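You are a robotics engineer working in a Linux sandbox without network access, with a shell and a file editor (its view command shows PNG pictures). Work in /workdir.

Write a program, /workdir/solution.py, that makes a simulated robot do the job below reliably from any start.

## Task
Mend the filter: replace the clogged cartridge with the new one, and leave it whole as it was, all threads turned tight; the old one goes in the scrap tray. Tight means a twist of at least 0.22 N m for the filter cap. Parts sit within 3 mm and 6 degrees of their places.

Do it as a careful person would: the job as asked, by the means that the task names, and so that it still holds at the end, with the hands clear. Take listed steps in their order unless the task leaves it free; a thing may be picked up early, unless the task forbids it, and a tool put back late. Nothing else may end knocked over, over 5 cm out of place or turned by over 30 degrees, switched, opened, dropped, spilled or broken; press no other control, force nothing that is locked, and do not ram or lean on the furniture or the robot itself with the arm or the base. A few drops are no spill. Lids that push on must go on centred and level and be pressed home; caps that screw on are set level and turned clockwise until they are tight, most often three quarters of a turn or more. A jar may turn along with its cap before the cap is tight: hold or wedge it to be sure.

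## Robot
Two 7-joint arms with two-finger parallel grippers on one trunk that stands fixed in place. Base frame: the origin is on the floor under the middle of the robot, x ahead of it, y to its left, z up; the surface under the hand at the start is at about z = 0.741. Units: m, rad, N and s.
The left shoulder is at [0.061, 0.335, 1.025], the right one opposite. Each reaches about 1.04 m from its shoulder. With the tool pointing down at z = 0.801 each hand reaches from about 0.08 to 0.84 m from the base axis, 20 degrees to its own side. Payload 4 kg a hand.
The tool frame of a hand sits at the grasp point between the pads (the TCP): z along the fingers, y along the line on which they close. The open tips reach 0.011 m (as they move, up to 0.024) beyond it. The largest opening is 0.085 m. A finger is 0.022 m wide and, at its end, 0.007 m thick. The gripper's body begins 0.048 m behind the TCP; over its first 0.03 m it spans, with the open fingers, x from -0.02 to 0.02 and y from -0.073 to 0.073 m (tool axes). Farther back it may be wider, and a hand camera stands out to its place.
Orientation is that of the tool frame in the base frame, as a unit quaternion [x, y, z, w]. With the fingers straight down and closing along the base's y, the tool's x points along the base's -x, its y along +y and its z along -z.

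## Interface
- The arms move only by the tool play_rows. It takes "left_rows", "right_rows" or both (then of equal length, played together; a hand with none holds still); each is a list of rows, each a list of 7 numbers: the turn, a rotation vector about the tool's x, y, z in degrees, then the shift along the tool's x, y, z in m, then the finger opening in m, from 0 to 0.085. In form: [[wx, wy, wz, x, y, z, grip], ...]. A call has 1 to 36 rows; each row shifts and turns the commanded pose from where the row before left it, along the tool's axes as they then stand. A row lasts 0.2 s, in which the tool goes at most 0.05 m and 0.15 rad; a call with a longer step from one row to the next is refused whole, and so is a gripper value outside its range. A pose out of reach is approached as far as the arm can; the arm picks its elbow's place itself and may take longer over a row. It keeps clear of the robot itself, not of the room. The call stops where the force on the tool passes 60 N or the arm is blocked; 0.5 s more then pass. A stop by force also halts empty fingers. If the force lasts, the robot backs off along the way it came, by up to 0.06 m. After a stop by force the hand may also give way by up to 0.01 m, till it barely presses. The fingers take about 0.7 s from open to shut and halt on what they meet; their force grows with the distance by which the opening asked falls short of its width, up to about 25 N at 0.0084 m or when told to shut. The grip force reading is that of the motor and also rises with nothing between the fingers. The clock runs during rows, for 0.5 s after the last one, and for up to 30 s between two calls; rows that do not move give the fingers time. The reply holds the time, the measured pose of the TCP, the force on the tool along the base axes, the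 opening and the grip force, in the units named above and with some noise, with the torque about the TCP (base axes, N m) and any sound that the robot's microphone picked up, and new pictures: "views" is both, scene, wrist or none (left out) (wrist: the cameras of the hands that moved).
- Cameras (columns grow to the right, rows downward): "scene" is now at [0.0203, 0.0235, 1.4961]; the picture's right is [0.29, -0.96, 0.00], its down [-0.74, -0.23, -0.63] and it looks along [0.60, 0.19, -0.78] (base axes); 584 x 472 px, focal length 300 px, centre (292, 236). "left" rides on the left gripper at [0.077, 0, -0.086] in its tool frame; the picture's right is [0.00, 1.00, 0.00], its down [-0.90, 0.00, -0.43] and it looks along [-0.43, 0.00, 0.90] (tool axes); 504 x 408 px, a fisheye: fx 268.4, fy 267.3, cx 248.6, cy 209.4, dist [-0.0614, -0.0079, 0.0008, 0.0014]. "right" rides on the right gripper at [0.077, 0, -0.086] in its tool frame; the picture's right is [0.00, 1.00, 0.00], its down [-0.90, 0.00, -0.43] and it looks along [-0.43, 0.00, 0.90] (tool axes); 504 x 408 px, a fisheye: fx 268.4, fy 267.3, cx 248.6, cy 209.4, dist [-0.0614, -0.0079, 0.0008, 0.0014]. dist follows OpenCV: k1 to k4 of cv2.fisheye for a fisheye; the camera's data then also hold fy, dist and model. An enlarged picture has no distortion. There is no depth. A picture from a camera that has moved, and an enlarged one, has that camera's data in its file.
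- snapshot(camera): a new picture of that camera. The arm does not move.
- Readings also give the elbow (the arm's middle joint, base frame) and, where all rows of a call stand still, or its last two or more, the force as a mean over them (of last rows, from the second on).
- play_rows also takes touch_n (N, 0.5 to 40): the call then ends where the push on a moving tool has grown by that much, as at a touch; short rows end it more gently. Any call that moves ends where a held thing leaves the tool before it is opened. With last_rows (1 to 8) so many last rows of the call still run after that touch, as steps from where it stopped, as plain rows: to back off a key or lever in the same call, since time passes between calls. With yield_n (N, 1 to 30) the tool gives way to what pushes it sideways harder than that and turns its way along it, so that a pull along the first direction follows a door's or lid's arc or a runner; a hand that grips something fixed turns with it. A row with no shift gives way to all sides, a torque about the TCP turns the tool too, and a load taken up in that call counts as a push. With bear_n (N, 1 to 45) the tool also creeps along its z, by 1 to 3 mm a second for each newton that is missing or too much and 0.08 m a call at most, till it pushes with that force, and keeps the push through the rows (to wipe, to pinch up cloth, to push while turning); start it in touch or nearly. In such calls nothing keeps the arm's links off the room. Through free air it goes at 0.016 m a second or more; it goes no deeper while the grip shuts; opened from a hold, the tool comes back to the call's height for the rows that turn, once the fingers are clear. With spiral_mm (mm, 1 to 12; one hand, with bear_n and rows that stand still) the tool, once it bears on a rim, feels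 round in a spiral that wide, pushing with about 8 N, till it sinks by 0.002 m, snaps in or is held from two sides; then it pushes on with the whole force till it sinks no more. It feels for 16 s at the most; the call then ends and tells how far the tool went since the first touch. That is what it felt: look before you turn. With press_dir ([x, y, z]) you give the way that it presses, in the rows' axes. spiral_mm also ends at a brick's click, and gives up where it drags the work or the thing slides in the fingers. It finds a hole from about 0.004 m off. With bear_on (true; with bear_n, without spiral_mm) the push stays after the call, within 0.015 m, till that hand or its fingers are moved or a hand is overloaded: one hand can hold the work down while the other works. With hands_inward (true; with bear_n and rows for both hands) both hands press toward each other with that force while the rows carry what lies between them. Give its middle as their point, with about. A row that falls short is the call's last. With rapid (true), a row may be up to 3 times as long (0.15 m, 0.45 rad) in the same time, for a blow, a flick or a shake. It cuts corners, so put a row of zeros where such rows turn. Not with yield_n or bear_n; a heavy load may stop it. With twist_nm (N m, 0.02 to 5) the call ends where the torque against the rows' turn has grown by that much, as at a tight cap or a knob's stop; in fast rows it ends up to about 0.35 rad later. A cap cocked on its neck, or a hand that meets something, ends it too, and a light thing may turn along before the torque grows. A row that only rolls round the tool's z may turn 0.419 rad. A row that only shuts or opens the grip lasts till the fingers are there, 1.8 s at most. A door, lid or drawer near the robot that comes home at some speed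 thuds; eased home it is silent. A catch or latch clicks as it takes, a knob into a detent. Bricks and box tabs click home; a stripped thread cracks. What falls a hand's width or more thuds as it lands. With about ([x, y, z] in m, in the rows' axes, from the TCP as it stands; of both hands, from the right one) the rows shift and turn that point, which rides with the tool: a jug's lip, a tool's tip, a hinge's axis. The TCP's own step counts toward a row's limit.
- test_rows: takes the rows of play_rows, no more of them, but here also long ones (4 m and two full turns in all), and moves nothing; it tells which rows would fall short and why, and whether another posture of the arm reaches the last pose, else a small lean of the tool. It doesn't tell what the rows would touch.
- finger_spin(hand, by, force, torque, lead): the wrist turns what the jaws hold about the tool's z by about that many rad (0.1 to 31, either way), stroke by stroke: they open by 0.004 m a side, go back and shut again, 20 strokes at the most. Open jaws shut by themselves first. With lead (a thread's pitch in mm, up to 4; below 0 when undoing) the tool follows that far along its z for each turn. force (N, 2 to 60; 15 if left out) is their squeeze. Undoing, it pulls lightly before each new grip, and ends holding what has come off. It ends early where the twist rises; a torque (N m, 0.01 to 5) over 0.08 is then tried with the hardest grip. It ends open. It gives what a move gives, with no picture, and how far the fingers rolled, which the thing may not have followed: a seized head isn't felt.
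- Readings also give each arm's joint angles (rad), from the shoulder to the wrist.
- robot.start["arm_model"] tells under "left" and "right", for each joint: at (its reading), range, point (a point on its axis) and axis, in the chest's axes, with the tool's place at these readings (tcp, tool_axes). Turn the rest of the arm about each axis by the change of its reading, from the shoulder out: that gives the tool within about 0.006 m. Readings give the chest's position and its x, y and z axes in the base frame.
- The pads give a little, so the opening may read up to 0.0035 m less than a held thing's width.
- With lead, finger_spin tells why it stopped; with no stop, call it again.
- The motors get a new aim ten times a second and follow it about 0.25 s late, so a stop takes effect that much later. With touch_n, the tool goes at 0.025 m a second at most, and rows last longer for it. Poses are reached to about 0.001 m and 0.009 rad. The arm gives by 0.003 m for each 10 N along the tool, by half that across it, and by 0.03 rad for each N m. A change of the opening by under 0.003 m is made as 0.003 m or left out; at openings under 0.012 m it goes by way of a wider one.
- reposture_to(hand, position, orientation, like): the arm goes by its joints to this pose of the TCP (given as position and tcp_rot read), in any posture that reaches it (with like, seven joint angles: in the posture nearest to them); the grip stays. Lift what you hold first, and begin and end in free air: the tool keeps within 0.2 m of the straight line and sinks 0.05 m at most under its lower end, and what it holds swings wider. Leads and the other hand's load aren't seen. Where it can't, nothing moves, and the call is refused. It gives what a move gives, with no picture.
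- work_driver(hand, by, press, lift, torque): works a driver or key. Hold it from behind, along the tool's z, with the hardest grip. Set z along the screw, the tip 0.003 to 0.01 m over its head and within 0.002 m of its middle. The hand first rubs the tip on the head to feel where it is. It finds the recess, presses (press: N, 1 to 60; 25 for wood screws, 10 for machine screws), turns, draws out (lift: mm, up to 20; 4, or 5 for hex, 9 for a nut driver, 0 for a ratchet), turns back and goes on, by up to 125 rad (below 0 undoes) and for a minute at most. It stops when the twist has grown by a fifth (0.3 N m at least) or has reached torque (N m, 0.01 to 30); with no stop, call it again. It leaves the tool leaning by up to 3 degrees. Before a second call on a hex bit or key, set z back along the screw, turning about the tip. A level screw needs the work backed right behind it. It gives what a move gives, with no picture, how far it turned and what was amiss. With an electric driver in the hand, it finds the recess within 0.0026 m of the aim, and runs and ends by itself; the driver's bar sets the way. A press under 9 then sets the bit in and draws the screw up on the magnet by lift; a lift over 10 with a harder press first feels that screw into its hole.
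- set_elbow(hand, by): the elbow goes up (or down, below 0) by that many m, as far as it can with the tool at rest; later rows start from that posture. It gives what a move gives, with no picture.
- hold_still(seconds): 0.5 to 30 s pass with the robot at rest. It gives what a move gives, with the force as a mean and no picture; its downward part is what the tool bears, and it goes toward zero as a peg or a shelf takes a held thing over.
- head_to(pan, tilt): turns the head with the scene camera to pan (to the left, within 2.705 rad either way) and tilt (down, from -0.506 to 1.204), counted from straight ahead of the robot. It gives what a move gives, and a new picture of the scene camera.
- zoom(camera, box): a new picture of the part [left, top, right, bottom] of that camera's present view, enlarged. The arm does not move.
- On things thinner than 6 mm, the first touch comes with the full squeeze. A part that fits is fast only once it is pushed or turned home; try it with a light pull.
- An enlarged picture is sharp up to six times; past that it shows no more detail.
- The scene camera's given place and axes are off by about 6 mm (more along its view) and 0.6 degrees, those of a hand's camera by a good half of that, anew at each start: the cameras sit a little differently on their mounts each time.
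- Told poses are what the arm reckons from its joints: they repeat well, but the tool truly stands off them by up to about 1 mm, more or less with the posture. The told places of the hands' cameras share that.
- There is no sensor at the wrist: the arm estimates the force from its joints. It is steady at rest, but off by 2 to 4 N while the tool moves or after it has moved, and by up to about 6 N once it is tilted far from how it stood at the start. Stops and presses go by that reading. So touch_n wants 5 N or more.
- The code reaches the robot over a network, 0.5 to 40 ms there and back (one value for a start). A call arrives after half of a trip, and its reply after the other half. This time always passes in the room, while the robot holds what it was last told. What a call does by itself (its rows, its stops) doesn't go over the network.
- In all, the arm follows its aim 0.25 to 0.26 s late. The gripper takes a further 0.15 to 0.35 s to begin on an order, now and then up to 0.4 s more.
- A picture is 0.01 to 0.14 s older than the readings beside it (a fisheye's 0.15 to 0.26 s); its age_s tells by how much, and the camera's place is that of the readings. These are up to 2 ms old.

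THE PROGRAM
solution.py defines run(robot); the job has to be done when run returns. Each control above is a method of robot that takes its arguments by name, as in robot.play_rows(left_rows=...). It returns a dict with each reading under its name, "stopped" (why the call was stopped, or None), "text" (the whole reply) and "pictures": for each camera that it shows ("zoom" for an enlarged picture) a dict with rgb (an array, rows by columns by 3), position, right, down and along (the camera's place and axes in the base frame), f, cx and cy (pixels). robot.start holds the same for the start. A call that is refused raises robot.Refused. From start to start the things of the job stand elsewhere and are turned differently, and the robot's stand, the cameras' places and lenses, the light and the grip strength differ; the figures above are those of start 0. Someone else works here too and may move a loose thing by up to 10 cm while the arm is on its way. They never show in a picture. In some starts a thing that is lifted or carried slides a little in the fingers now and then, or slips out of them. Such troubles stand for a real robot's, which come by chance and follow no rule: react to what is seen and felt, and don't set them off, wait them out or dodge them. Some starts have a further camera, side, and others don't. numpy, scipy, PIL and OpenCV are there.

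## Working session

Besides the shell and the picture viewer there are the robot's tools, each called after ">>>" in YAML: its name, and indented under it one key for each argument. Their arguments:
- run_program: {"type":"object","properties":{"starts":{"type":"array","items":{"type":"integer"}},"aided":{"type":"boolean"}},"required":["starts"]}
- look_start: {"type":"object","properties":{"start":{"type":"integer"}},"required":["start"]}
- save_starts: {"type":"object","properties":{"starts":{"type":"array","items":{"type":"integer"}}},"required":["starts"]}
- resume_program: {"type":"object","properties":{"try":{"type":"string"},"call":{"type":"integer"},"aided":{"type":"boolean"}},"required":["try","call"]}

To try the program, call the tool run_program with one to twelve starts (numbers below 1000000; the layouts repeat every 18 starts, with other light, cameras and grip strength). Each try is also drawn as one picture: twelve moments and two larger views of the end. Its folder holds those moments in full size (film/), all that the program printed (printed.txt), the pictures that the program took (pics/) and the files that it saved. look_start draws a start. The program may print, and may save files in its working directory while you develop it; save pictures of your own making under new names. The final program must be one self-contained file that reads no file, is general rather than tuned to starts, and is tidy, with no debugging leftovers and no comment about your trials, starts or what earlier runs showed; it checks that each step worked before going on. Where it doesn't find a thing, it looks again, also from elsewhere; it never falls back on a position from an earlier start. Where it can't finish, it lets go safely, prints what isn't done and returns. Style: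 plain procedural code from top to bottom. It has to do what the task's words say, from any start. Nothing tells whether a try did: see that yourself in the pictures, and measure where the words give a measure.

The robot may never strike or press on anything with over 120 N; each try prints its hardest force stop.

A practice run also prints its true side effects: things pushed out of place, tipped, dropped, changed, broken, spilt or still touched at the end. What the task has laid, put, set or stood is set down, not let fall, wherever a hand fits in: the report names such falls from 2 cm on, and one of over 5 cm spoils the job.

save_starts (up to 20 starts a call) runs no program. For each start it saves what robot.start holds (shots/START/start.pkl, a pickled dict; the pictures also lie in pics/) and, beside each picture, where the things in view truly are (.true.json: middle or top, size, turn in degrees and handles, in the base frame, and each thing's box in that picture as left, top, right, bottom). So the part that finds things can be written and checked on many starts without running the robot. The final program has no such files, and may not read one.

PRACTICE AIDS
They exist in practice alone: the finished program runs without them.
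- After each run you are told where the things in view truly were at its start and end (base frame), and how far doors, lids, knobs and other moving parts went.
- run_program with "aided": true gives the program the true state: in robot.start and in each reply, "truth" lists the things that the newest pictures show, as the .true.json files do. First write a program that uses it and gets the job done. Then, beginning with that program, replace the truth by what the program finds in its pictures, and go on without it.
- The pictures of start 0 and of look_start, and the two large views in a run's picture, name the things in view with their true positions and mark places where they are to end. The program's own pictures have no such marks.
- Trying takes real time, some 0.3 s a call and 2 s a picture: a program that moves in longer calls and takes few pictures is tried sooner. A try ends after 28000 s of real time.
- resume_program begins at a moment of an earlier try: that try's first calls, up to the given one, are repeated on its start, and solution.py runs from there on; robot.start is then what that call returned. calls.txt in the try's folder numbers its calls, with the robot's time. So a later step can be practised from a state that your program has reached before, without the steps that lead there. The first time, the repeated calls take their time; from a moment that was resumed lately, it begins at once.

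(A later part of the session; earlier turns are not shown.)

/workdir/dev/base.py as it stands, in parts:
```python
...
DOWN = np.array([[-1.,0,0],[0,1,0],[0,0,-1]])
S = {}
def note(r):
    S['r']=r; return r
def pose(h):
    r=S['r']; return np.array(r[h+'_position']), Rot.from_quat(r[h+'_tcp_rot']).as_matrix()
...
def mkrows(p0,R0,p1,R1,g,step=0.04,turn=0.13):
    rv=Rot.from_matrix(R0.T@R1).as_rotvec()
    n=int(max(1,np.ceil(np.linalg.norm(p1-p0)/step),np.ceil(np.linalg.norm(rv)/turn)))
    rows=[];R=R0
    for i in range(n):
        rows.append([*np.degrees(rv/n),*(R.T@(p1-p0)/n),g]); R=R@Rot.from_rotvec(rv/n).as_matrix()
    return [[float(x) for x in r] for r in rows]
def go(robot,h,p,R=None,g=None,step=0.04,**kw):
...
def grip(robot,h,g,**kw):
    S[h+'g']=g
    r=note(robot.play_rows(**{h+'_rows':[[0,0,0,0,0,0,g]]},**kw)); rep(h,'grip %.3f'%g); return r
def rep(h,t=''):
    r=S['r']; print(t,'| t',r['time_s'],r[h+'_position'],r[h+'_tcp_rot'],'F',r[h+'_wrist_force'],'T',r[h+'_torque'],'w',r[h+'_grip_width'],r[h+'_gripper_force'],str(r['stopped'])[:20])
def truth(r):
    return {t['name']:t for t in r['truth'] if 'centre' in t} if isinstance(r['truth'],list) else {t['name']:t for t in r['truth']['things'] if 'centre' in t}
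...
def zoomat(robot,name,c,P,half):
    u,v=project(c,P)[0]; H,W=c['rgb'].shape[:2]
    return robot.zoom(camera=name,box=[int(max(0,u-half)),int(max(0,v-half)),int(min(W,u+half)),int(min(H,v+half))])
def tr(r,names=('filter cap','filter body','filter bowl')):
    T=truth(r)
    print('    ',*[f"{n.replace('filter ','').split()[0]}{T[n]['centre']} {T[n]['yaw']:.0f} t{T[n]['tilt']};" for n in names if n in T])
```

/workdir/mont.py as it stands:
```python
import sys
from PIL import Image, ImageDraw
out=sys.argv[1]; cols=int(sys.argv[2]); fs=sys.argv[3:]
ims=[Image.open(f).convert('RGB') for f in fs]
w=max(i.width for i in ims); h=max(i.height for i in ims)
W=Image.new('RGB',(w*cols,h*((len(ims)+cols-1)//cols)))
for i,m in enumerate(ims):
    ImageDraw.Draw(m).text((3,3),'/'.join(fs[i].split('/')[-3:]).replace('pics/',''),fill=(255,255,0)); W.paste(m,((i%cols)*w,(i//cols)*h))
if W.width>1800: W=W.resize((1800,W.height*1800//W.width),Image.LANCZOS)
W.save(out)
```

```bash
cd /workdir; f() { sed -E 's/ \[-?[0-9.]+, -?[0-9.]+, -?[0-9.]+, -?[0-9.]+\] F/ F/; s/ T \[[^]]*\]//; s/ scrap.*//' $1 | grep -v 'as much as was'; }; f runs/007_start1/printed.txt | sed -n 6,17p | cut -c1-150; echo; f runs/007_start2/printed.txt | grep -B3 -A2 'w 0.0 ' | head -9 | cut -c1-190; f runs/007_start2/printed.txt | grep -n 'pull' | wc -l;  echo; f runs/007_start2/printed.txt | grep -B7 'screw' | head -7 | cut -c1-120; echo; f runs/007_start3/printed.txt | grep -v '^  ' | awk '{print}' | sed -E 's/F \[[^]]*\]//; s/go \[[^]]*\] \|//' | sed -n 11,72p | cut -c1-80
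```

```text
go [0.544 0.052 0.895] | t 9.6 [0.5434, 0.0521, 0.9293] F [-1.0, -1.6, -0.3] w 0.0752 0.0 None
pull | t 12.5 [0.5433, 0.0523, 0.932] F [-1.3, -1.3, -0.7] w 0.0 31.8 None
pull | t 22.6 [0.5436, 0.0518, 0.9328] F [-0.1, -0.4, -1.4] w 0.0 23.7 None
pull | t 32.5 [0.5439, 0.0519, 0.9337] F [-0.8, -1.7, -0.9] w 0.0 32.8 None
pull | t 42.4 [0.5429, 0.0522, 0.9345] F [-1.2, -0.5, -2.7] w 0.0 29.6 None
pull | t 52.6 [0.5434, 0.0523, 0.9351] F [0.0, -1.7, -1.4] w 0.0 32.1 None
pull | t 62.6 [0.5434, 0.0522, 0.936] F [-0.9, -0.9, -1.4] w 0.0 32.9 None
go [0.544 0.052 0.926] | t 67.9 [0.5437, 0.0519, 0.9271] F [-1.3, -0.2, -1.6] w 0.0 32.6 None
     cap[0.544, 0.052, 0.88] -78 t0; bowl[0.544, 0.052, 0.83] -78 t0; clogged[0.544, 0.052, 0.826] -78 t0; new[0.453, 0.219, 0.786] 132 t0;
go [ 0.414 -0.028  0.926] | t 71.1 [0.4136, -0.0279, 0.9257] F [-0.4, -0.7, -1.2] w 0.0 32.9 None
go [ 0.414 -0.028  0.793] | t 74.4 [0.4145, -0.0285, 0.7919] F [-1.9, -0.7, -0.3] w 0.0 32.7 None
     cap[0.544, 0.052, 0.88] -78 t0; bowl[0.544, 0.052, 0.83] -78 t0; clogged[0.544, 0.052, 0.826] -78 t0; new[0.453, 0.219, 0.786] 132 t0;

     cap[0.38, 0.032, 0.763] 139 t0; bowl[0.493, 0.106, 0.833] -80 t0; clogged[0.487, -0.077, 0.793] 111 t0; new[0.495, 0.106, 0.829] 57 t0;
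go [0.38  0.032 0.821] | t 168.2 [0.3773, 0.0333, 0.9198] F [-0.3, 0.9, 0.5] w 0.08 0.0 None
go [0.38  0.032 0.779] | t 169.2 [0.3798, 0.0335, 0.9032] F [-1.1, 0.3, 0.4] w 0.0796 0.1 None
grip 0.000 | t 170.7 [0.3796, 0.0332, 0.9035] F [-0.5, 0.5, 0.5] w 0.0 28.7 None
go [0.38  0.032 0.929] | t 172.4 [0.3803, 0.0339, 0.913] F [-1.5, 0.1, 0.4] w 0.0 29.3 None
go [0.494 0.106 0.929] | t 177.1 [0.4943, 0.1057, 0.9301] F [-1.1, 0.0, 0.3] w 0.0 28.5 None
     cap[0.38, 0.032, 0.763] 139 t0; bowl[0.493, 0.106, 0.833] -80 t0; clogged[0.487, -0.077, 0.793] 111 t0; new[0.495, 0.106, 0.829] 57 t0;
go [0.494 0.106 0.891] | t 180.1 [0.4938, 0.106, 0.9094] F [-0.8, -1.2, 2.2] w 0.0 28.3 stopped in row 13 (l
     cap[0.38, 0.032, 0.763] 139 t0; bowl[0.493, 0.106, 0.833] -80 t0; clogged[0.487, -0.077, 0.793] 111 t0; new[0.495, 0.106, 0.829] 57 t0;
8

go [0.38  0.032 0.779] | t 169.2 [0.3798, 0.0335, 0.9032] F [-1.1, 0.3, 0.4] w 0.0796 0.1 None
grip 0.000 | t 170.7 [0.3796, 0.0332, 0.9035] F [-0.5, 0.5, 0.5] w 0.0 28.7 None
go [0.38  0.032 0.929] | t 172.4 [0.3803, 0.0339, 0.913] F [-1.5, 0.1, 0.4] w 0.0 29.3 None
go [0.494 0.106 0.929] | t 177.1 [0.4943, 0.1057, 0.9301] F [-1.1, 0.0, 0.3] w 0.0 28.5 None
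     cap[0.38, 0.032, 0.763] 139 t0; bowl[0.493, 0.106, 0.833] -80 t0; clogged[0.487, -0.077, 0.793] 111 t0; new[0.495, 
go [0.494 0.106 0.891] | t 180.1 [0.4938, 0.106, 0.9094] F [-0.8, -1.2, 2.2] w 0.0 28.3 stopped in row 13 (l
     cap[0.38, 0.032, 0.763] 139 t0; bowl[0.493, 0.106, 0.833] -80 t0; clogged[0.487, -0.077, 0.793] 111 t0; new[0.495, 

pull | t 75.1 [0.5239, 0.0727, 0.9033]  w 0.0574 27.4 None
pull | t 84.9 [0.5245, 0.0728, 0.9067]  w 0.0574 28.1 None
 t 86.0 [0.5237, 0.0731, 0.9291]  w 0.0574 28.1 None
 t 88.0 [0.4598, 0.0339, 0.9293]  w 0.0574 27.9 None
 t 88.9 [0.4568, 0.0316, 0.9199]  w 0.0574 27.9 None
 t 93.7 [0.4606, 0.027, 0.8981]  w 0.0574 27.5 None
grip 0.080 | t 94.9 [0.4607, 0.027, 0.8982]  w 0.0802 0.1 None
 t 95.8 [0.4573, 0.0261, 0.894]  w 0.0802 0.0 None
 t 96.8 [0.4549, 0.0244, 0.9003]  w 0.0802 0.0 None
 t 98.1 [0.4678, 0.0344, 0.9061]  w 0.0847 0.2 None
 t 101.5 [0.5245, 0.0733, 0.8606]  w 0.0847 0.1 None
grip 0.000 | t 103.3 [0.5249, 0.0729, 0.861]  w 0.0551 27.5 None
 t 105.5 [0.5238, 0.0737, 0.9714]  w 0.0551 27.7 None
 t 106.8 [0.3941, 0.1035, 0.9703]  w 0.0551 28.6 None
 t 108.3 [0.394, 0.1008, 0.8359]  w 0.0551 27.9 None
 t 111.2 [0.3946, 0.1028, 0.8212]  w 0.0551 27.2 stopped in row 11 (l
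grip 0.080 | t 112.5 [0.3946, 0.1027, 0.8212]  w 0.0806 0.1 None
 t 113.5 [0.3942, 0.1033, 0.8814]  w 0.0806 0.0 None
 t 114.5 [0.3939, 0.1027, 0.9511]  w 0.0806 0.2 None
 t 115.8 [0.5239, 0.0726, 0.9292]  w 0.0806 0.0 None
 t 117.2 [0.5248, 0.0735, 0.8563]  w 0.0654 0.0 None
grip 0.000 | t 118.7 [0.5247, 0.0734, 0.857]  w 0.0388 27.9 None
 t 120.9 [0.5243, 0.0729, 0.9659]  w 0.0388 27.1 None
 t 122.3 [0.5223, 0.0048, 0.9463]  w 0.0388 28.1 None
 t 123.1 [0.5234, 0.0047, 0.9442]  w 0.0388 27.6 None
 t 128.5 [0.5287, -0.0039, 0.9244]  w 0.0388 28.0 None
grip 0.065 | t 129.8 [0.5287, -0.0039, 0.9245]  w 0.065 0.0 None
 t 130.6 [0.5301, -0.0045, 0.9244]  w 0.065 0.0 None
 t 131.7 [0.5235, 0.0721, 0.9505]  w 0.0847 0.0 None
 t 133.8 [0.5839, 0.2837, 0.9522]  w 0.0847 0.0 None
 t 135.1 [0.5825, 0.2819, 0.8651]  w 0.0847 0.1 None
 t 135.9 [0.5835, 0.2833, 0.8666]  w 0.0847 0.0 None
 t 137.0 [0.5831, 0.283, 0.8156]  w 0.065 0.0 None
grip 0.000 | t 138.8 [0.583, 0.2831, 0.816]  w 0.0388 28.4 None
 t 140.3 [0.5816, 0.2835, 0.9667]  w 0.0388 27.7 None
 t 142.1 [0.5241, 0.073, 0.9658]  w 0.0384 26.9 None
 t 142.8 [0.5238, 0.0728, 0.9608]  w 0.0384 27.6 None
 t 146.6 [0.5245, 0.0729, 0.906]  w 0.0384 27.1 stopped in row 16 (l
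grip 0.065 | t 147.9 [0.5237, 0.0734, 0.9069]  w 0.065 0.0 None
 t 149.2 [0.5236, 0.0734, 0.9307]  w 0.0851 0.0 None
 t 150.7 [0.3944, 0.1022, 0.9315]  w 0.0851 0.0 None
 t 151.6 [0.3935, 0.1022, 0.8809]  w 0.0851 0.0 None
 t 152.7 [0.3924, 0.0999, 0.8307]  w 0.0821 0.0 None
grip 0.000 | t 158.3 [0.3915, 0.0962, 0.8293]  w 0.0201 18.6 None
 t 159.6 [0.398, 0.1106, 0.9615]  w 0.0 20.2 None
 t 161.1 [0.5239, 0.0723, 0.972]  w 0.0 20.3 None
 t 165.2 [0.5237, 0.0724, 0.9106]  w 0.0 20.3 stopped in row 18 (l
grip 0.080 | t 166.9 [0.5246, 0.0728, 0.9109]  w 0.0806 0.0 None
 t 167.7 [0.5236, 0.0731, 0.9309]  w 0.0806 0.1 None
 t 168.9 [0.4523, 0.0284, 0.932]  w 0.0806 0.1 None
 t 169.7 [0.4518, 0.0285, 0.9293]  w 0.0806 0.0 None
 t 170.4 [0.4507, 0.0285, 0.9251]  w 0.0806 0.0 None
grip 0.000 | t 172.1 [0.4512, 0.0286, 0.9255]  w 0.0 22.7 None
 t 172.9 [0.4511, 0.0275, 0.926]  w 0.0 23.0 None
 t 176.3 [0.4894, 0.053, 0.9275]  w 0.0 22.1 None
 t 182.4 [0.4705, 0.0613, 0.9201]  w 0.0 22.0 None
screw | t 183.4 [0.4696, 0.0611, 0.9197]  w 0.0 22.3 None
screw | t 195.7 [0.469, 0.0606, 0.9193]  w 0.0 21.2 None
screw | t 206.0 [0.4692, 0.0604, 0.9193]  w 0.0 21.4 None
screw | t 216.5 [0.4694, 0.0608, 0.9202]  w 0.0 22.2 None
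screw | t 227.1 [0.4695, 0.0612, 0.9194]  w 0.0 21.6 None
screw | t 237.8 [0.469, 0.0611, 0.9194]  w 0.0 22.9 None
```

```bash
cd /workdir; ls runs/007_start3/film runs/007_start1/film runs/007_start2/film| tr '\n' ' '; python3 mont.py pics/a.png 3 runs/007_start1/film/0[12]* runs/007_start2/film/0[46]* runs/007_start3/film/0[34]*; sed -n 1,6p runs/007_start1/calls.txt; grep -n ' 8[5-9]\.' runs/007_start3/calls.txt
cat > dev/e6.py <<'E'
def run(robot):
    note(robot.start); h='left'
    print(robot.start['left_joint angles'],robot.start['left_elbow'],robot.start['head pan, tilt'])
    p,R=pose(h)
    r=robot.test_rows(left_rows=mkrows(p,R,p+[-0.0,-0.0,-0.06],R,0.08,step=0.02)); print(r)
    r=note(robot.set_elbow(hand=h,by=0.1)); print(r['left_joint angles'],r['left_elbow']); print(r['text'][-150:])
    r=robot.test_rows(left_rows=mkrows(p,R,p+[-0.0,-0.0,-0.06],R,0.08,step=0.02)); print(r['text'])
E
cat dev/base.py dev/e6.py > solution.py
```

```text
runs/007_start1/film: 00_0s.png 01_11s.png 02_31s.png 03_42s.png 04_57s.png 05_74s.png 06_86s.png 07_103s.png 08_116s.png 09_124s.png 10_144s.png 11_147s.png  runs/007_start2/film: 00_0s.png 01_18s.png 02_42s.png 03_61s.png 04_80s.png 05_100s.png 06_127s.png 07_139s.png 08_165s.png 09_201s.png 10_260s.png 11_302s.png  runs/007_start3/film: 00_0s.png 01_20s.png 02_45s.png 03_65s.png 04_85s.png 05_102s.png 06_128s.png 07_142s.png 08_169s.png 09_206s.png 10_271s.png 11_310s.png 1 3.4 s play_rows
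2 6.2 s play_rows
3 8.4 s play_rows
4 9.6 s play_rows
5 11.3 s play_rows
6 12.5 s play_rows
28:28 86.0 s play_rows
29:29 88.0 s play_rows
30:30 88.9 s play_rows
```

View /workdir/pics/a.png

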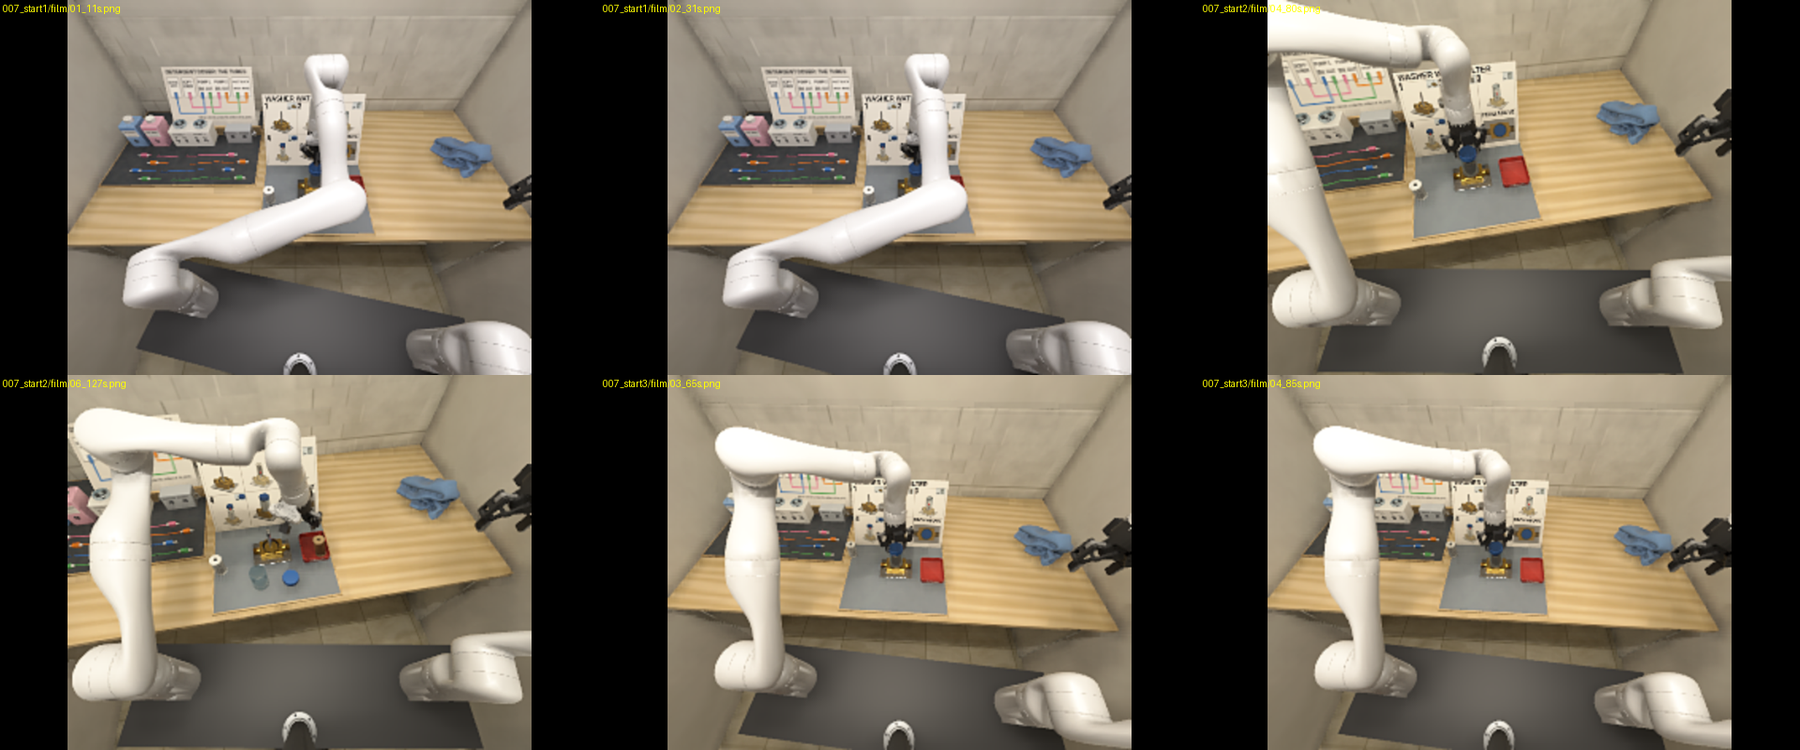

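>>> resume_program:
  try: "007_start1"
  call: 4

```text
start 1: the program ran to its end; ended at 11 s after 3 calls; force stops 0; side effects: none; picture: runs/008_start1/film.png
truly, at the start (base frame, m): new cartridge middle [0.453, 0.219, 0.786], turned 132.0 degrees; filter bowl middle [0.544, 0.052, 0.83], turned -78.0 degrees; filter cap middle [0.544, 0.052, 0.88], turned -78.0 degrees; clogged cartridge middle [0.544, 0.052, 0.826], turned -78.0 degrees; scrap tray top [0.566, -0.104, 0.752], turned -78.0 degrees; green coupling middle [0.537, 0.375, 0.756], turned -113.0 degrees; scrap tray middle [0.566, -0.104, 0.763], turned -78.0 degrees; blue coupling middle [0.571, 0.443, 0.756], turned -81.0 degrees; orange coupling middle [0.629, 0.394, 0.756], turned -109.0 degrees; filter body middle [0.544, 0.052, 0.815], turned -78.0 degrees; pink coupling middle [0.663, 0.462, 0.756], turned -81.0 degrees; green tube middle [0.495, 0.583, 0.751]; filter work board middle [0.602, 0.064, 0.743], turned -78.0 degrees; filter leaflet middle [0.768, 0.098, 0.881], turned -78.0 degrees
truly, at the end (base frame, m): new cartridge middle [0.453, 0.219, 0.786], turned 132.0 degrees; filter bowl middle [0.544, 0.052, 0.83], turned -78.0 degrees; filter cap middle [0.544, 0.052, 0.88], turned -78.0 degrees; clogged cartridge middle [0.544, 0.052, 0.826], turned -78.0 degrees; scrap tray top [0.566, -0.104, 0.752], turned -78.0 degrees; filter body middle [0.544, 0.052, 0.815], turned -78.0 degrees; filter work board middle [0.602, 0.064, 0.743], turned -78.0 degrees; scrap tray middle [0.566, -0.104, 0.763], turned -78.0 degrees; filter leaflet middle [0.768, 0.098, 0.881], turned -78.0 degrees; green coupling middle [0.537, 0.375, 0.756], turned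 -113.0 degrees; orange coupling middle [0.629, 0.394, 0.756], turned -109.0 degrees; blue coupling middle [0.571, 0.443, 0.756], turned -81.0 degrees
[1.07, 1.379, 2.019, 1.292, -1.496, 2.047, -3.056] [0.2718, -0.0261, 1.099] [0.183, 0.944]
{'stopped': None, 'text': 'every row is in reach', 'every row is in reach': '', 'pictures': {}}
[1.073, 1.368, 2.002, 1.29, -1.484, 2.033, -3.06] [0.2699, -0.0271, 1.1032]
.5039, 1.4079]
chest position: [0.0001, 0.0002, 1.0247]
chest axes: [[1.0, 0.0, 0.0], [0.0, 1.0, 0.0], [0.0, 0.0, 1.0]]
head pan, tilt: [0.183, 0.944]
every row is in reach
```

```bash
cd /workdir/runs/007_start0/pics; ls *.png | tr '\n' ' '; python3 /workdir/mont.py /workdir/pics/a.png 3 $(ls *zoom.png) $(ls *left.png | sed -n 10p)
```

```text
000_left.png 000_right.png 000_scene.png 002_left.png 004_left.png 006_left.png 037_left.png 040_left.png 044_left.png 046_left.png 047_zoom.png 050_left.png 051_left.png 052_left.png 054_left.png 058_left.png 059_zoom.png 061_left.png 062_zoom.png 064_left.png 066_left.png 068_left.png 072_left.png 073_left.png 073_scene.png 074_zoom.png 075_left.png 075_scene.png 076_zoom.png 077_left.png 080_left.png 083_left.png 085_left.png 088_left.png 089_left.png 095_left.png 096_left.png 099_left.png 100_left.png 106_left.png 107_left.png 109_left.png 112_left.png 120_left.png 
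```

View /workdir/pics/a.png

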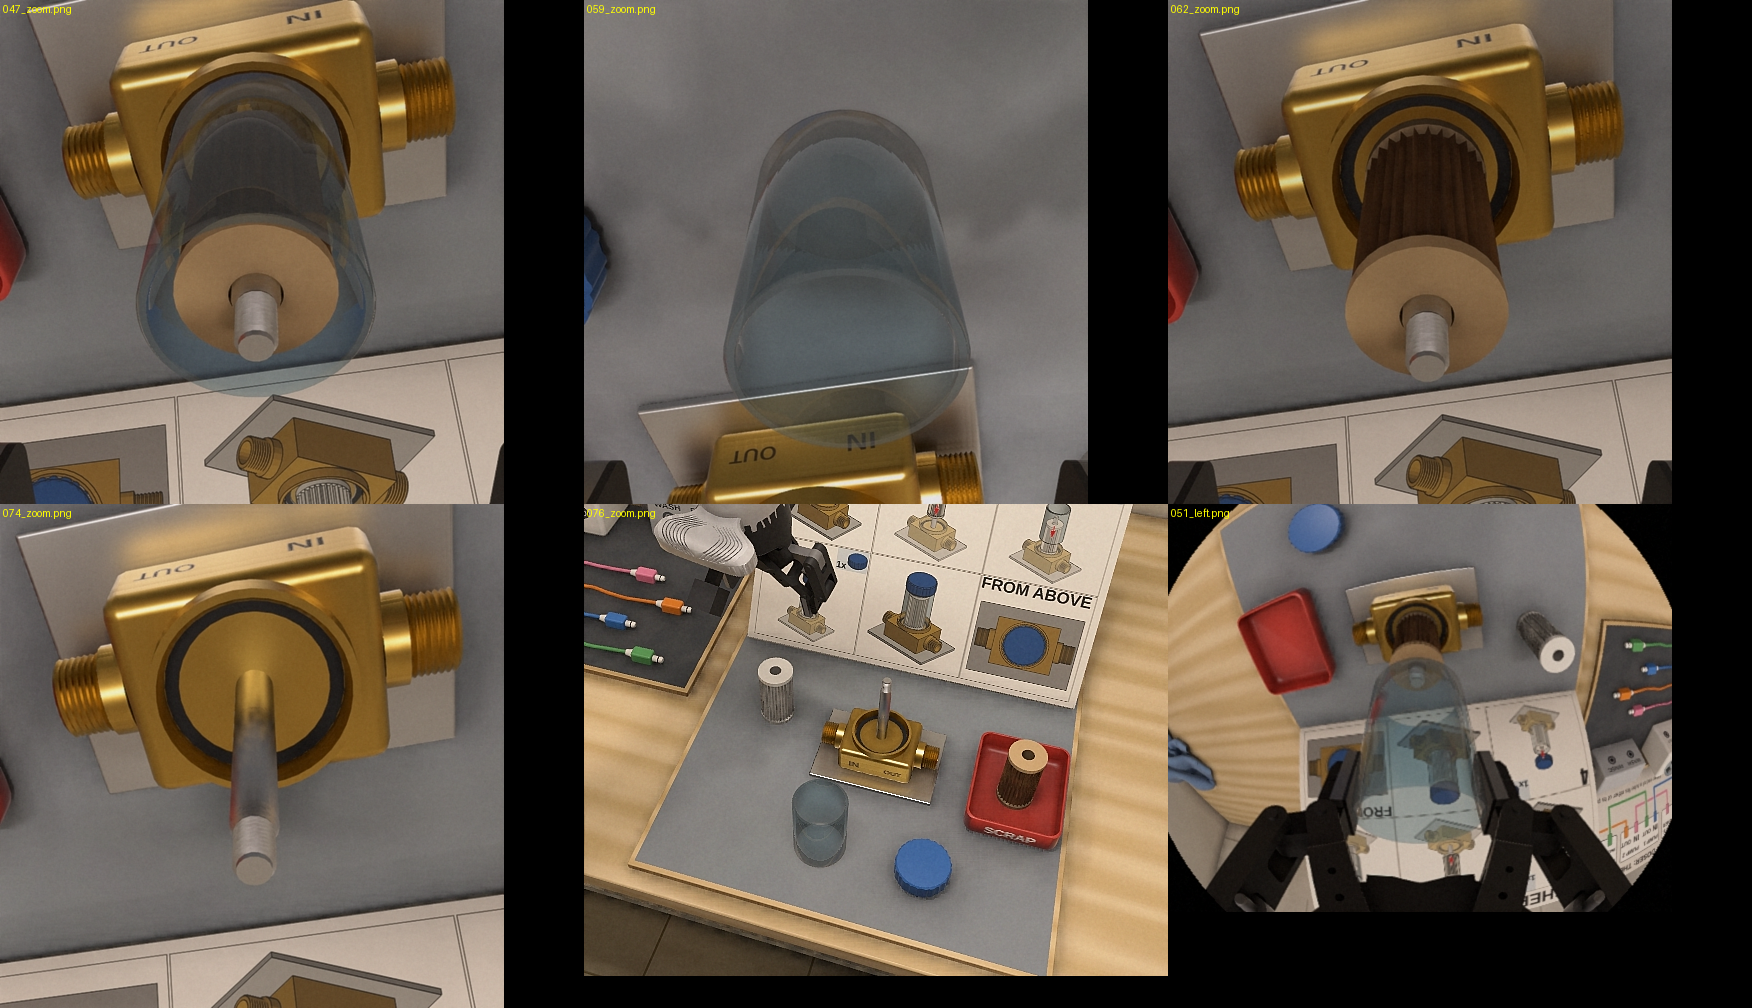

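```bash
cd /workdir; cat > dev/e7.py <<'E'
import builtins
LOG=open('log.txt','w')
def print(*a): builtins.print(*a,file=LOG,flush=True)
def extra(r): 
    x=[l for l in r['text'].split('\n') if not l.startswith(('left','right','chest','head','time')) and 'as much as was' not in l]
    if x: print('   >>',x)
SH=np.array([0.06,0.33,1.025])
def az(P): return np.degrees(np.arctan2(P[1]-SH[1],P[0]-SH[0]))
def ori(P,t=0,roll=0): return Rot.from_euler('z',az(P)+180+roll,degrees=True).as_matrix()@Rot.from_euler('y',t,degrees=True).as_matrix()@DOWN
class Lost(Exception): pass
DATA=[]
def keep(tag,r,key):
    c=dict(r['pictures'][key]); c['rgb']=cv2.imencode('.png',c['rgb'])[1]
    DATA.append(dict(tag=tag,cam=c,truth=r.get('truth'),pose=pose('left'),w=S['r']['left_grip_width']))
def mv(robot,h,p,R=None,tag=None,zoom=None,half=90,**kw):
    r=go(robot,h,p,R,**kw); extra(r); print('      q',r['left_joint angles'])
    if r['stopped'] and 'as much as was asked' not in str(r['stopped']): raise Lost()
    if not r['stopped'] and np.linalg.norm(pose(h)[0]-p)>0.005: print('SHORT'); raise Lost()
    if S[h+'g']==0 and r['left_grip_width']<0.02: print('EMPTY'); raise Lost()
    if tag:
        r=note(robot.play_rows(left_rows=[[0,0,0,0,0,0,S[h+'g']]]*2,views='wrist')); keep(tag,r,h); tr(r,NAMES); extra(r)
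        if zoom is not None: keep(tag+'_z',zoomat(robot,h,r['pictures'][h],zoom,half),'zoom')
    return r
NAMES=('filter cap','filter bowl','clogged cartridge','new cartridge','scrap tray','filter body')
def run(robot):
    try: job(robot)
    except Lost:
        h='left'; builtins.print('LOST',S['r']['stopped'])
        r=note(robot.hold_still(seconds=2)); extra(r)
        p=pose(h)[0]
        r=go(robot,h,[p[0]-0.05,p[1],0.98],g=0.085,views='both'); tr(r,NAMES); keep('lost',r,h)
        r=go(robot,h,[0.35,0.5,1.05],views='scene'); tr(r,NAMES)
        keep('lost_scene',zoomat(robot,'scene',r['pictures']['scene'],S['F'],110),'zoom')
    finally:
        pickle.dump(DATA,open('data.pkl','wb'))
def job(robot):
    note(robot.start)
    T=truth(robot.start)
    B=T['new cartridge']['foot_top_z'][0]
    F=np.array([*T['filter cap']['centre'][:2],B]); S['F']=F
    Tr=np.array([*[t for t in robot.start['truth'] if 'top' in t][0]['top'][:2],B])
    N=np.array([*T['new cartridge']['centre'][:2],B])
    Z=lambda z: np.array([0,0,z])
    h='left'
    def at(r,n,d): return np.array([*truth(r)[n]['centre'][:2],B]) if n in truth(r) else d
    keep('scene',zoomat(robot,'scene',robot.start['pictures']['scene'],F,110),'zoom')
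    go(robot,'right',[0.33,-0.48,1.08])
    p=pose(h)[0]; a=np.radians(az(p))
    r=note(robot.reposture_to(hand=h,position=list(p),orientation=list(Rot.from_matrix(ori(p)).as_quat()),like=[-a,0.3,0,1.4,0,1.44,0])); rep(h,'repost'); print(r['left_joint angles'])
    r=mv(robot,h,F+Z(0.24),ori(F,20),tag='cap_high',zoom=F+Z(0.14),half=70); F=at(r,'filter cap',F)
    r=mv(robot,h,F+Z(0.165),ori(F,0,90),tag='cap_90',zoom=F+Z(0.14),half=100,step=0.02)
    r=mv(robot,h,F+Z(0.165),ori(F,0,0),tag='cap_0',zoom=F+Z(0.14),half=100)
    r=mv(robot,h,F+Z(0.165),ori(F,0,-90),tag='cap_-90',zoom=F+Z(0.14),half=100); F=at(r,'filter cap',F)
    mv(robot,h,F+Z(0.147),step=0.02,g=0.075)
    for k in range(12):
        r=note(robot.play_rows(left_rows=[[0]*7]+[[0,0,-22.5,0,0,-0.0015/16,0]]*8)); extra(r)
        z0=r['left_position'][2]
        r=note(robot.play_rows(left_rows=[[0,0,0,0,0,-0.003,0]]+[[0]*7]*2)); rep(h,'pull'); extra(r); print('      q',r['left_joint angles'])
        if r['left_position'][2]-z0>0.0015 and k>4: break
        r=note(robot.play_rows(left_rows=[[0,0,0,0,0,0.003,0],[0,0,0,0,0,0,0.072]]+[[0,0,22.5,0,0,0,0.072]]*8)); extra(r)
    mv(robot,h,F+Z(0.174),ori(F,0,90),g=0,step=0.01,tag='cap_held')
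    Pc=F+[-0.13,-0.08,0]; Pb=F+[-0.13,0.03,0]
    mv(robot,h,Pc+Z(0.178),ori(Pc))
    mv(robot,h,Pc+Z(0.05),tag='cap_held2')
    mv(robot,h,Pc+Z(0.02),touch_n=6,step=0.002)
    grip(robot,h,0.08)
    mv(robot,h,Pc+Z(0.07),tag='cap_parked')
    mv(robot,h,Pc+Z(0.2))
    R=ori(F,15)
    r=mv(robot,h,F+Z(0.17),R,g=0.085,tag='bowl_on',zoom=F+Z(0.11)); F=at(r,'filter bowl',F)
    mv(robot,h,F+Z(0.11),step=0.02)
    grip(robot,h,0)
    mv(robot,h,F+Z(0.22),step=0.015,tag='bowl_held',zoom=F+Z(0.19),half=130)
    mv(robot,h,Pb+Z(0.22),ori(Pb,15))
    r=mv(robot,h,Pb+Z(0.095),tag='bowl_held2',zoom=Pb+Z(0.065),half=130)
    mv(robot,h,Pb+Z(0.06),touch_n=6,step=0.002)
    grip(robot,h,0.08)
    r=mv(robot,h,Pb+Z(0.12),tag='bowl_parked',zoom=Pb+Z(0.05),half=100)
    mv(robot,h,Pb+Z(0.18))
    r=mv(robot,h,F+Z(0.17),R,tag='old_on',zoom=F+Z(0.09)); F=at(r,'clogged cartridge',F)
    mv(robot,h,F+Z(0.105),step=0.02,g=0.065)
    grip(robot,h,0)
    r=mv(robot,h,F+Z(0.215),step=0.015,tag='old_held'); Tr=at(r,'scrap tray',Tr)
    mv(robot,h,0.6*F+0.4*Tr+Z(0.2))
    r=mv(robot,h,Tr+Z(0.12),ori(Tr,15),tag='old_held2')
    mv(robot,h,Tr+Z(0.06),touch_n=6,step=0.004)
    grip(robot,h,0.065)
    mv(robot,h,Tr+Z(0.12),tag='old_tray')
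    mv(robot,h,0.3*F+0.7*Tr+Z(0.17))
    r=mv(robot,h,F+Z(0.18),R,g=0.085,tag='seat',zoom=F+Z(0.08),half=90)
    N=at(r,'new cartridge',N); F=at(r,'filter body',F)
    r=mv(robot,h,N+Z(0.18),ori(N,15),tag='new_high'); N=at(r,'new cartridge',N)
    r=mv(robot,h,N+Z(0.115),tag='new_hover',zoom=N+Z(0.05)); N=at(r,'new cartridge',N)
    mv(robot,h,N+Z(0.115))
    mv(robot,h,N+Z(0.065),step=0.02,g=0.065)
    grip(robot,h,0)
    mv(robot,h,N+Z(0.22))
    r=mv(robot,h,F+Z(0.22),R,tag='new_held',zoom=F+Z(0.2),half=120)
    mv(robot,h,F+Z(0.215))
    mv(robot,h,F+Z(0.095),touch_n=8,step=0.004,tag='new_in')
    grip(robot,h,0.065)
    mv(robot,h,F+Z(0.17),g=0.085,tag='new_on',zoom=F+Z(0.09))
    r=mv(robot,h,Pb+Z(0.17),ori(Pb,15),tag='bowl_high'); Pb=at(r,'filter bowl',Pb)
    mv(robot,h,Pb+Z(0.13))
    mv(robot,h,Pb+Z(0.07),step=0.02)
    grip(robot,h,0)
    mv(robot,h,Pb+Z(0.225))
    mv(robot,h,F+Z(0.225),R,tag='bowl_held3',zoom=F+Z(0.195),half=130)
    mv(robot,h,F+Z(0.10),touch_n=8,step=0.004,tag='bowl_in')
    grip(robot,h,0.08)
    mv(robot,h,F+Z(0.17),tag='bowl_on2',zoom=F+Z(0.1))
    r=mv(robot,h,Pc+Z(0.17),ori(Pc),tag='cap_high2'); Pc=at(r,'filter cap',Pc)
    mv(robot,h,Pc+Z(0.07))
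    mv(robot,h,Pc+Z(0.028),step=0.02)
    grip(robot,h,0)
    mv(robot,h,Pc+Z(0.178),ori(F,0,90))
    mv(robot,h,F+Z(0.174),ori(F,0,90),tag='cap_held3',zoom=F+Z(0.16),half=110)
    mv(robot,h,F+Z(0.14),touch_n=6,step=0.002,tag='cap_set')
    for k in range(10):
        left=180
        note(robot.play_rows(left_rows=[[0]*7]))
        while left>4:
            d=10 if k<6 else 3
            n=min(36,int(round(left/d))) or 1
            R0=pose(h)[1]
            r=note(robot.play_rows(left_rows=[[0,0,d,0,0,0.0015*d/360,0]]*n,twist_nm=0.35)); rep(h,'screw %d'%k); extra(r)
            left-=np.degrees(Rot.from_matrix(R0.T@pose(h)[1]).magnitude())+1
            if r['stopped'] and r['left_torque'][2]>0.35: break
        else:
            r=note(robot.play_rows(left_rows=[[0,0,0,0,0,0,0.072]]+[[0,0,-22.5,0,0,0,0.072]]*8)); extra(r); continue
        break
    for j in range(3): note(robot.hold_still(seconds=0.5)); rep(h,'still')
    grip(robot,h,0.08)
    for j in range(3): note(robot.hold_still(seconds=0.5)); rep(h,'still')
    mv(robot,h,F+Z(0.17),pose(h)[1],tag='cap_end',zoom=F+Z(0.14),half=100)
E
cat dev/base.py dev/e7.py > solution.py
```

```text
(no output)
```

>>> run_program:
  starts: [1,2,3,4,6,9,10,11]
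  aided: true

```text
start 1: the program ran to its end; ended at 430 s after 253 calls; force stops 0; side effects: none; picture: runs/009_start1/film.png
truly, at the start (base frame, m): new cartridge middle [0.453, 0.219, 0.786], turned 132.0 degrees; filter bowl middle [0.544, 0.052, 0.83], turned -78.0 degrees; filter cap middle [0.544, 0.052, 0.88], turned -78.0 degrees; clogged cartridge middle [0.544, 0.052, 0.826], turned -78.0 degrees; scrap tray top [0.566, -0.104, 0.752], turned -78.0 degrees; green coupling middle [0.537, 0.375, 0.756], turned -113.0 degrees; scrap tray middle [0.566, -0.104, 0.763], turned -78.0 degrees; blue coupling middle [0.571, 0.443, 0.756], turned -81.0 degrees; orange coupling middle [0.629, 0.394, 0.756], turned -109.0 degrees; filter body middle [0.544, 0.052, 0.815], turned -78.0 degrees; pink coupling middle [0.663, 0.462, 0.756], turned -81.0 degrees; green tube middle [0.495, 0.583, 0.751]; filter work board middle [0.602, 0.064, 0.743], turned -78.0 degrees; filter leaflet middle [0.768, 0.098, 0.881], turned -78.0 degrees
truly, at the end (base frame, m): new cartridge middle [0.542, 0.036, 0.826], turned 68.0 degrees; filter bowl middle [0.541, 0.035, 0.83], turned -109.0 degrees; filter cap middle [0.541, 0.036, 0.88], turned -125.0 degrees; clogged cartridge middle [0.566, -0.103, 0.79], turned -89.0 degrees; scrap tray top [0.566, -0.105, 0.752], turned -78.0 degrees; filter body middle [0.541, 0.036, 0.815], turned -108.0 degrees; filter work board middle [0.602, 0.064, 0.743], turned -78.0 degrees; scrap tray middle [0.566, -0.105, 0.763], turned -78.0 degrees; filter leaflet middle [0.768, 0.098, 0.881], turned -78.0 degrees; green coupling middle [0.537, 0.375, 0.756], turned -113.0 degrees; orange coupling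 middle [0.629, 0.394, 0.756], turned -109.0 degrees; blue coupling middle [0.571, 0.443, 0.756], turned -81.0 degrees

start 2: the program ran to its end; ended at 425 s after 239 calls; force stops 0; side effects: none; picture: runs/009_start2/film.png
truly, at the start (base frame, m): new cartridge middle [0.415, 0.283, 0.789], turned 57.0 degrees; filter bowl middle [0.494, 0.106, 0.833], turned -80.0 degrees; filter cap middle [0.494, 0.106, 0.882], turned -80.0 degrees; clogged cartridge middle [0.494, 0.106, 0.829], turned -80.0 degrees; scrap tray top [0.511, -0.052, 0.755], turned -80.0 degrees; scrap tray middle [0.511, -0.052, 0.766], turned -80.0 degrees; filter body middle [0.494, 0.106, 0.818], turned -80.0 degrees; green coupling middle [0.499, 0.429, 0.759], turned -115.0 degrees; filter work board middle [0.554, 0.116, 0.746], turned -80.0 degrees
truly, at the end (base frame, m): new cartridge middle [0.491, 0.113, 0.829], turned 38.0 degrees; filter bowl middle [0.492, 0.112, 0.833], turned -81.0 degrees; filter cap middle [0.491, 0.112, 0.882], turned -94.0 degrees; clogged cartridge middle [0.512, -0.051, 0.793], turned -93.0 degrees; scrap tray top [0.511, -0.051, 0.755], turned -80.0 degrees; filter body middle [0.491, 0.112, 0.818], turned -81.0 degrees; filter work board middle [0.553, 0.116, 0.746], turned -80.0 degrees; scrap tray middle [0.511, -0.051, 0.766], turned -80.0 degrees; filter leaflet middle [0.72, 0.145, 0.883], turned -80.0 degrees; green coupling middle [0.499, 0.429, 0.759], turned -115.0 degrees; orange coupling middle [0.592, 0.445, 0.759], turned -111.0 degrees; blue coupling middle [0.535, 0.496, 0.759], turned -83.0 degrees

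start 3: the program ran to its end; ended at 429 s after 244 calls; force stops 0; side effects: none; picture: runs/009_start3/film.png
truly, at the start (base frame, m): new cartridge middle [0.583, 0.283, 0.789], turned 156.0 degrees; filter bowl middle [0.524, 0.073, 0.833], turned -87.0 degrees; filter cap middle [0.524, 0.073, 0.882], turned -87.0 degrees; clogged cartridge middle [0.524, 0.073, 0.829], turned -87.0 degrees; scrap tray top [0.521, -0.086, 0.755], turned -87.0 degrees; scrap tray middle [0.521, -0.086, 0.766], turned -87.0 degrees; filter body middle [0.524, 0.073, 0.818], turned -87.0 degrees; filter work board middle [0.584, 0.076, 0.746], turned -87.0 degrees; filter leaflet middle [0.752, 0.084, 0.883], turned -87.0 degrees; green coupling middle [0.567, 0.393, 0.759], turned -122.0 degrees
truly, at the end (base frame, m): new cartridge middle [0.522, 0.078, 0.829], turned 132.0 degrees; filter bowl middle [0.524, 0.077, 0.833], turned -87.0 degrees; filter cap middle [0.523, 0.077, 0.882], turned -103.0 degrees; clogged cartridge middle [0.521, -0.085, 0.793], turned -99.0 degrees; scrap tray top [0.521, -0.085, 0.755], turned -87.0 degrees; filter body middle [0.523, 0.077, 0.818], turned -88.0 degrees; filter work board middle [0.583, 0.076, 0.746], turned -87.0 degrees; scrap tray middle [0.521, -0.085, 0.766], turned -87.0 degrees; filter leaflet middle [0.752, 0.084, 0.883], turned -87.0 degrees; green coupling middle [0.567, 0.393, 0.759], turned -122.0 degrees; orange coupling middle [0.661, 0.397, 0.759], turned -118.0 degrees; blue coupling middle [0.612, 0.455, 0.759], turned -90.0 degrees

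start 4: the program ran to its end; ended at 452 s after 257 calls; force stops 0; side effects: none; picture: runs/009_start4/film.png
truly, at the start (base frame, m): new cartridge middle [0.66, -0.117, 0.795], turned 79.0 degrees; filter bowl middle [0.557, -0.153, 0.839], turned -105.0 degrees; filter cap middle [0.557, -0.153, 0.889], turned -105.0 degrees; clogged cartridge middle [0.557, -0.153, 0.835], turned -105.0 degrees; scrap tray top [0.508, -0.303, 0.761], turned -105.0 degrees; scrap tray middle [0.508, -0.303, 0.772], turned -105.0 degrees; green coupling middle [0.694, 0.14, 0.765], turned -139.0 degrees; filter body middle [0.557, -0.153, 0.824], turned -105.0 degrees; filter work board middle [0.615, -0.168, 0.752], turned -105.0 degrees; orange coupling middle [0.785, 0.116, 0.765], turned -135.0 degrees; blue coupling middle [0.755, 0.186, 0.765], turned -107.0 degrees; filter leaflet middle [0.778, -0.21, 0.889], turned -105.0 degrees
truly, at the end (base frame, m): new cartridge middle [0.537, -0.176, 0.835], turned 75.0 degrees; filter bowl middle [0.537, -0.178, 0.839], turned -108.0 degrees; filter cap middle [0.537, -0.177, 0.889], turned -125.0 degrees; clogged cartridge middle [0.507, -0.304, 0.799], turned -115.0 degrees; scrap tray top [0.507, -0.303, 0.761], turned -105.0 degrees; scrap tray middle [0.507, -0.303, 0.772], turned -105.0 degrees
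LOST None

start 6: the program ran to its end; ended at 543 s after 367 calls; force stops 0; side effects: none; picture: runs/009_start6/film.png
truly, at the start (base frame, m): new cartridge middle [0.732, 0.158, 0.796], turned 126.0 degrees; filter bowl middle [0.673, -0.006, 0.84], turned -101.0 degrees; filter cap middle [0.673, -0.006, 0.89], turned -101.0 degrees; clogged cartridge middle [0.673, -0.006, 0.836], turned -101.0 degrees; scrap tray top [0.633, -0.159, 0.762], turned -101.0 degrees
truly, at the end (base frame, m): new cartridge middle [0.662, 0.029, 0.836], turned -31.0 degrees; filter bowl middle [0.663, 0.029, 0.84], turned 114.0 degrees; filter cap middle [0.662, 0.029, 0.89], turned -85.0 degrees; clogged cartridge middle [0.634, -0.159, 0.8], turned -113.0 degrees; scrap tray top [0.633, -0.159, 0.762], turned -101.0 degrees
LOST None

start 9: the program ran to its end; ended at 425 s after 227 calls; force stops 0; side effects: none; picture: runs/009_start9/film.png
truly, at the start (base frame, m): new cartridge middle [0.726, 0.171, 0.784], turned 66.0 degrees; filter bowl middle [0.64, 0.019, 0.828], turned -95.0 degrees; filter cap middle [0.64, 0.019, 0.878], turned -95.0 degrees; clogged cartridge middle [0.64, 0.019, 0.824], turned -95.0 degrees; scrap tray top [0.616, -0.138, 0.75], turned -95.0 degrees; scrap tray middle [0.616, -0.138, 0.761], turned -95.0 degrees
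truly, at the end (base frame, m): new cartridge middle [0.639, 0.021, 0.824], turned 51.0 degrees; filter bowl middle [0.639, 0.019, 0.828], turned -96.0 degrees; filter cap middle [0.639, 0.02, 0.878], turned 146.0 degrees; clogged cartridge middle [0.615, -0.139, 0.788], turned -107.0 degrees; scrap tray top [0.616, -0.138, 0.75], turned -95.0 degrees; filter body middle [0.639, 0.02, 0.813], turned -95.0 degrees; filter work board middle [0.7, 0.014, 0.741], turned -95.0 degrees; scrap tray middle [0.616, -0.138, 0.761], turned -95.0 degrees; filter leaflet middle [0.868, -0.002, 0.879], turned -95.0 degrees; green coupling middle [0.727, 0.33, 0.754], turned -130.0 degrees; orange coupling middle [0.821, 0.321, 0.754], turned -125.0 degrees; blue coupling middle [0.779, 0.385, 0.754], turned -97.0 degrees

start 10: the program ran to its end; ended at 102 s after 46 calls; force stops 0; side effects: none; picture: runs/009_start10/film.png
truly, at the start (base frame, m): new cartridge middle [0.511, 0.247, 0.794], turned -76.0 degrees; filter bowl middle [0.469, 0.068, 0.838], turned -86.0 degrees; filter cap middle [0.469, 0.068, 0.887], turned -86.0 degrees; clogged cartridge middle [0.469, 0.068, 0.834], turned -86.0 degrees; scrap tray top [0.471, -0.09, 0.76], turned -86.0 degrees; green coupling middle [0.504, 0.389, 0.764], turned -120.0 degrees; orange coupling middle [0.598, 0.396, 0.764], turned -116.0 degrees; blue coupling middle [0.547, 0.453, 0.764], turned -88.0 degrees; scrap tray middle [0.471, -0.09, 0.771], turned -86.0 degrees; filter body middle [0.469, 0.068, 0.823], turned -86.0 degrees; pink coupling middle [0.64, 0.46, 0.764], turned -88.0 degrees; filter leaflet middle [0.697, 0.085, 0.888], turned -86.0 degrees; filter work board middle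 [0.529, 0.073, 0.751], turned -86.0 degrees
truly, at the end (base frame, m): new cartridge middle [0.511, 0.247, 0.794], turned -76.0 degrees; filter bowl middle [0.469, 0.068, 0.838], turned -86.0 degrees; filter cap middle [0.341, -0.058, 0.768], turned 180.0 degrees; clogged cartridge middle [0.469, 0.068, 0.834], turned -86.0 degrees; scrap tray top [0.472, -0.091, 0.76], turned -86.0 degrees; green tube middle [0.489, 0.601, 0.759]; green coupling middle [0.504, 0.389, 0.764], turned -120.0 degrees; blue coupling middle [0.547, 0.453, 0.764], turned -88.0 degrees; orange tube middle [0.583, 0.608, 0.759]; orange coupling middle [0.598, 0.396, 0.764], turned -116.0 degrees; pink coupling middle [0.64, 0.46, 0.764], turned -88.0 degrees; green coupling middle [0.473, 0.813, 0.764], turned -84.0 degrees
LOST stopped in row 15 (left hand): the held thing left the tool; the commanded pose is now the measured one

start 11: the program ran to its end; ended at 141 s after 77 calls; force stops 0; side effects: none; picture: runs/009_start11/film.png
truly, at the start (base frame, m): new cartridge middle [0.401, 0.164, 0.79], turned 159.0 degrees; filter bowl middle [0.496, 0.0, 0.834], turned -91.0 degrees; filter cap middle [0.496, 0.0, 0.884], turned -91.0 degrees; clogged cartridge middle [0.496, 0.0, 0.83], turned -91.0 degrees; scrap tray top [0.482, -0.158, 0.756], turned -91.0 degrees; scrap tray middle [0.482, -0.158, 0.767], turned -91.0 degrees; filter body middle [0.496, 0.0, 0.82], turned -91.0 degrees; green coupling middle [0.563, 0.316, 0.76], turned -126.0 degrees; filter leaflet middle [0.725, -0.006, 0.885], turned -91.0 degrees; filter work board middle [0.556, -0.002, 0.748], turned -91.0 degrees; blue coupling middle [0.611, 0.375, 0.76], turned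 -94.0 degrees; orange coupling middle [0.657, 0.314, 0.76], turned -122.0 degrees
truly, at the end (base frame, m): new cartridge middle [0.401, 0.164, 0.79], turned 159.0 degrees; filter bowl middle [0.367, 0.03, 0.794], turned -99.0 degrees; filter cap middle [0.366, -0.081, 0.765], turned 167.0 degrees; clogged cartridge middle [0.497, 0.0, 0.83], turned -78.0 degrees; scrap tray top [0.482, -0.158, 0.756], turned -91.0 degrees; green tube middle [0.568, 0.528, 0.756]; green coupling middle [0.563, 0.316, 0.76], turned -126.0 degrees; blue coupling middle [0.611, 0.375, 0.76], turned -94.0 degrees; orange tube middle [0.662, 0.526, 0.756]; green coupling middle [0.573, 0.741, 0.76], turned -90.0 degrees
LOST stopped in row 8 (left hand): the held thing left the tool; the commanded pose is now the measured one
```

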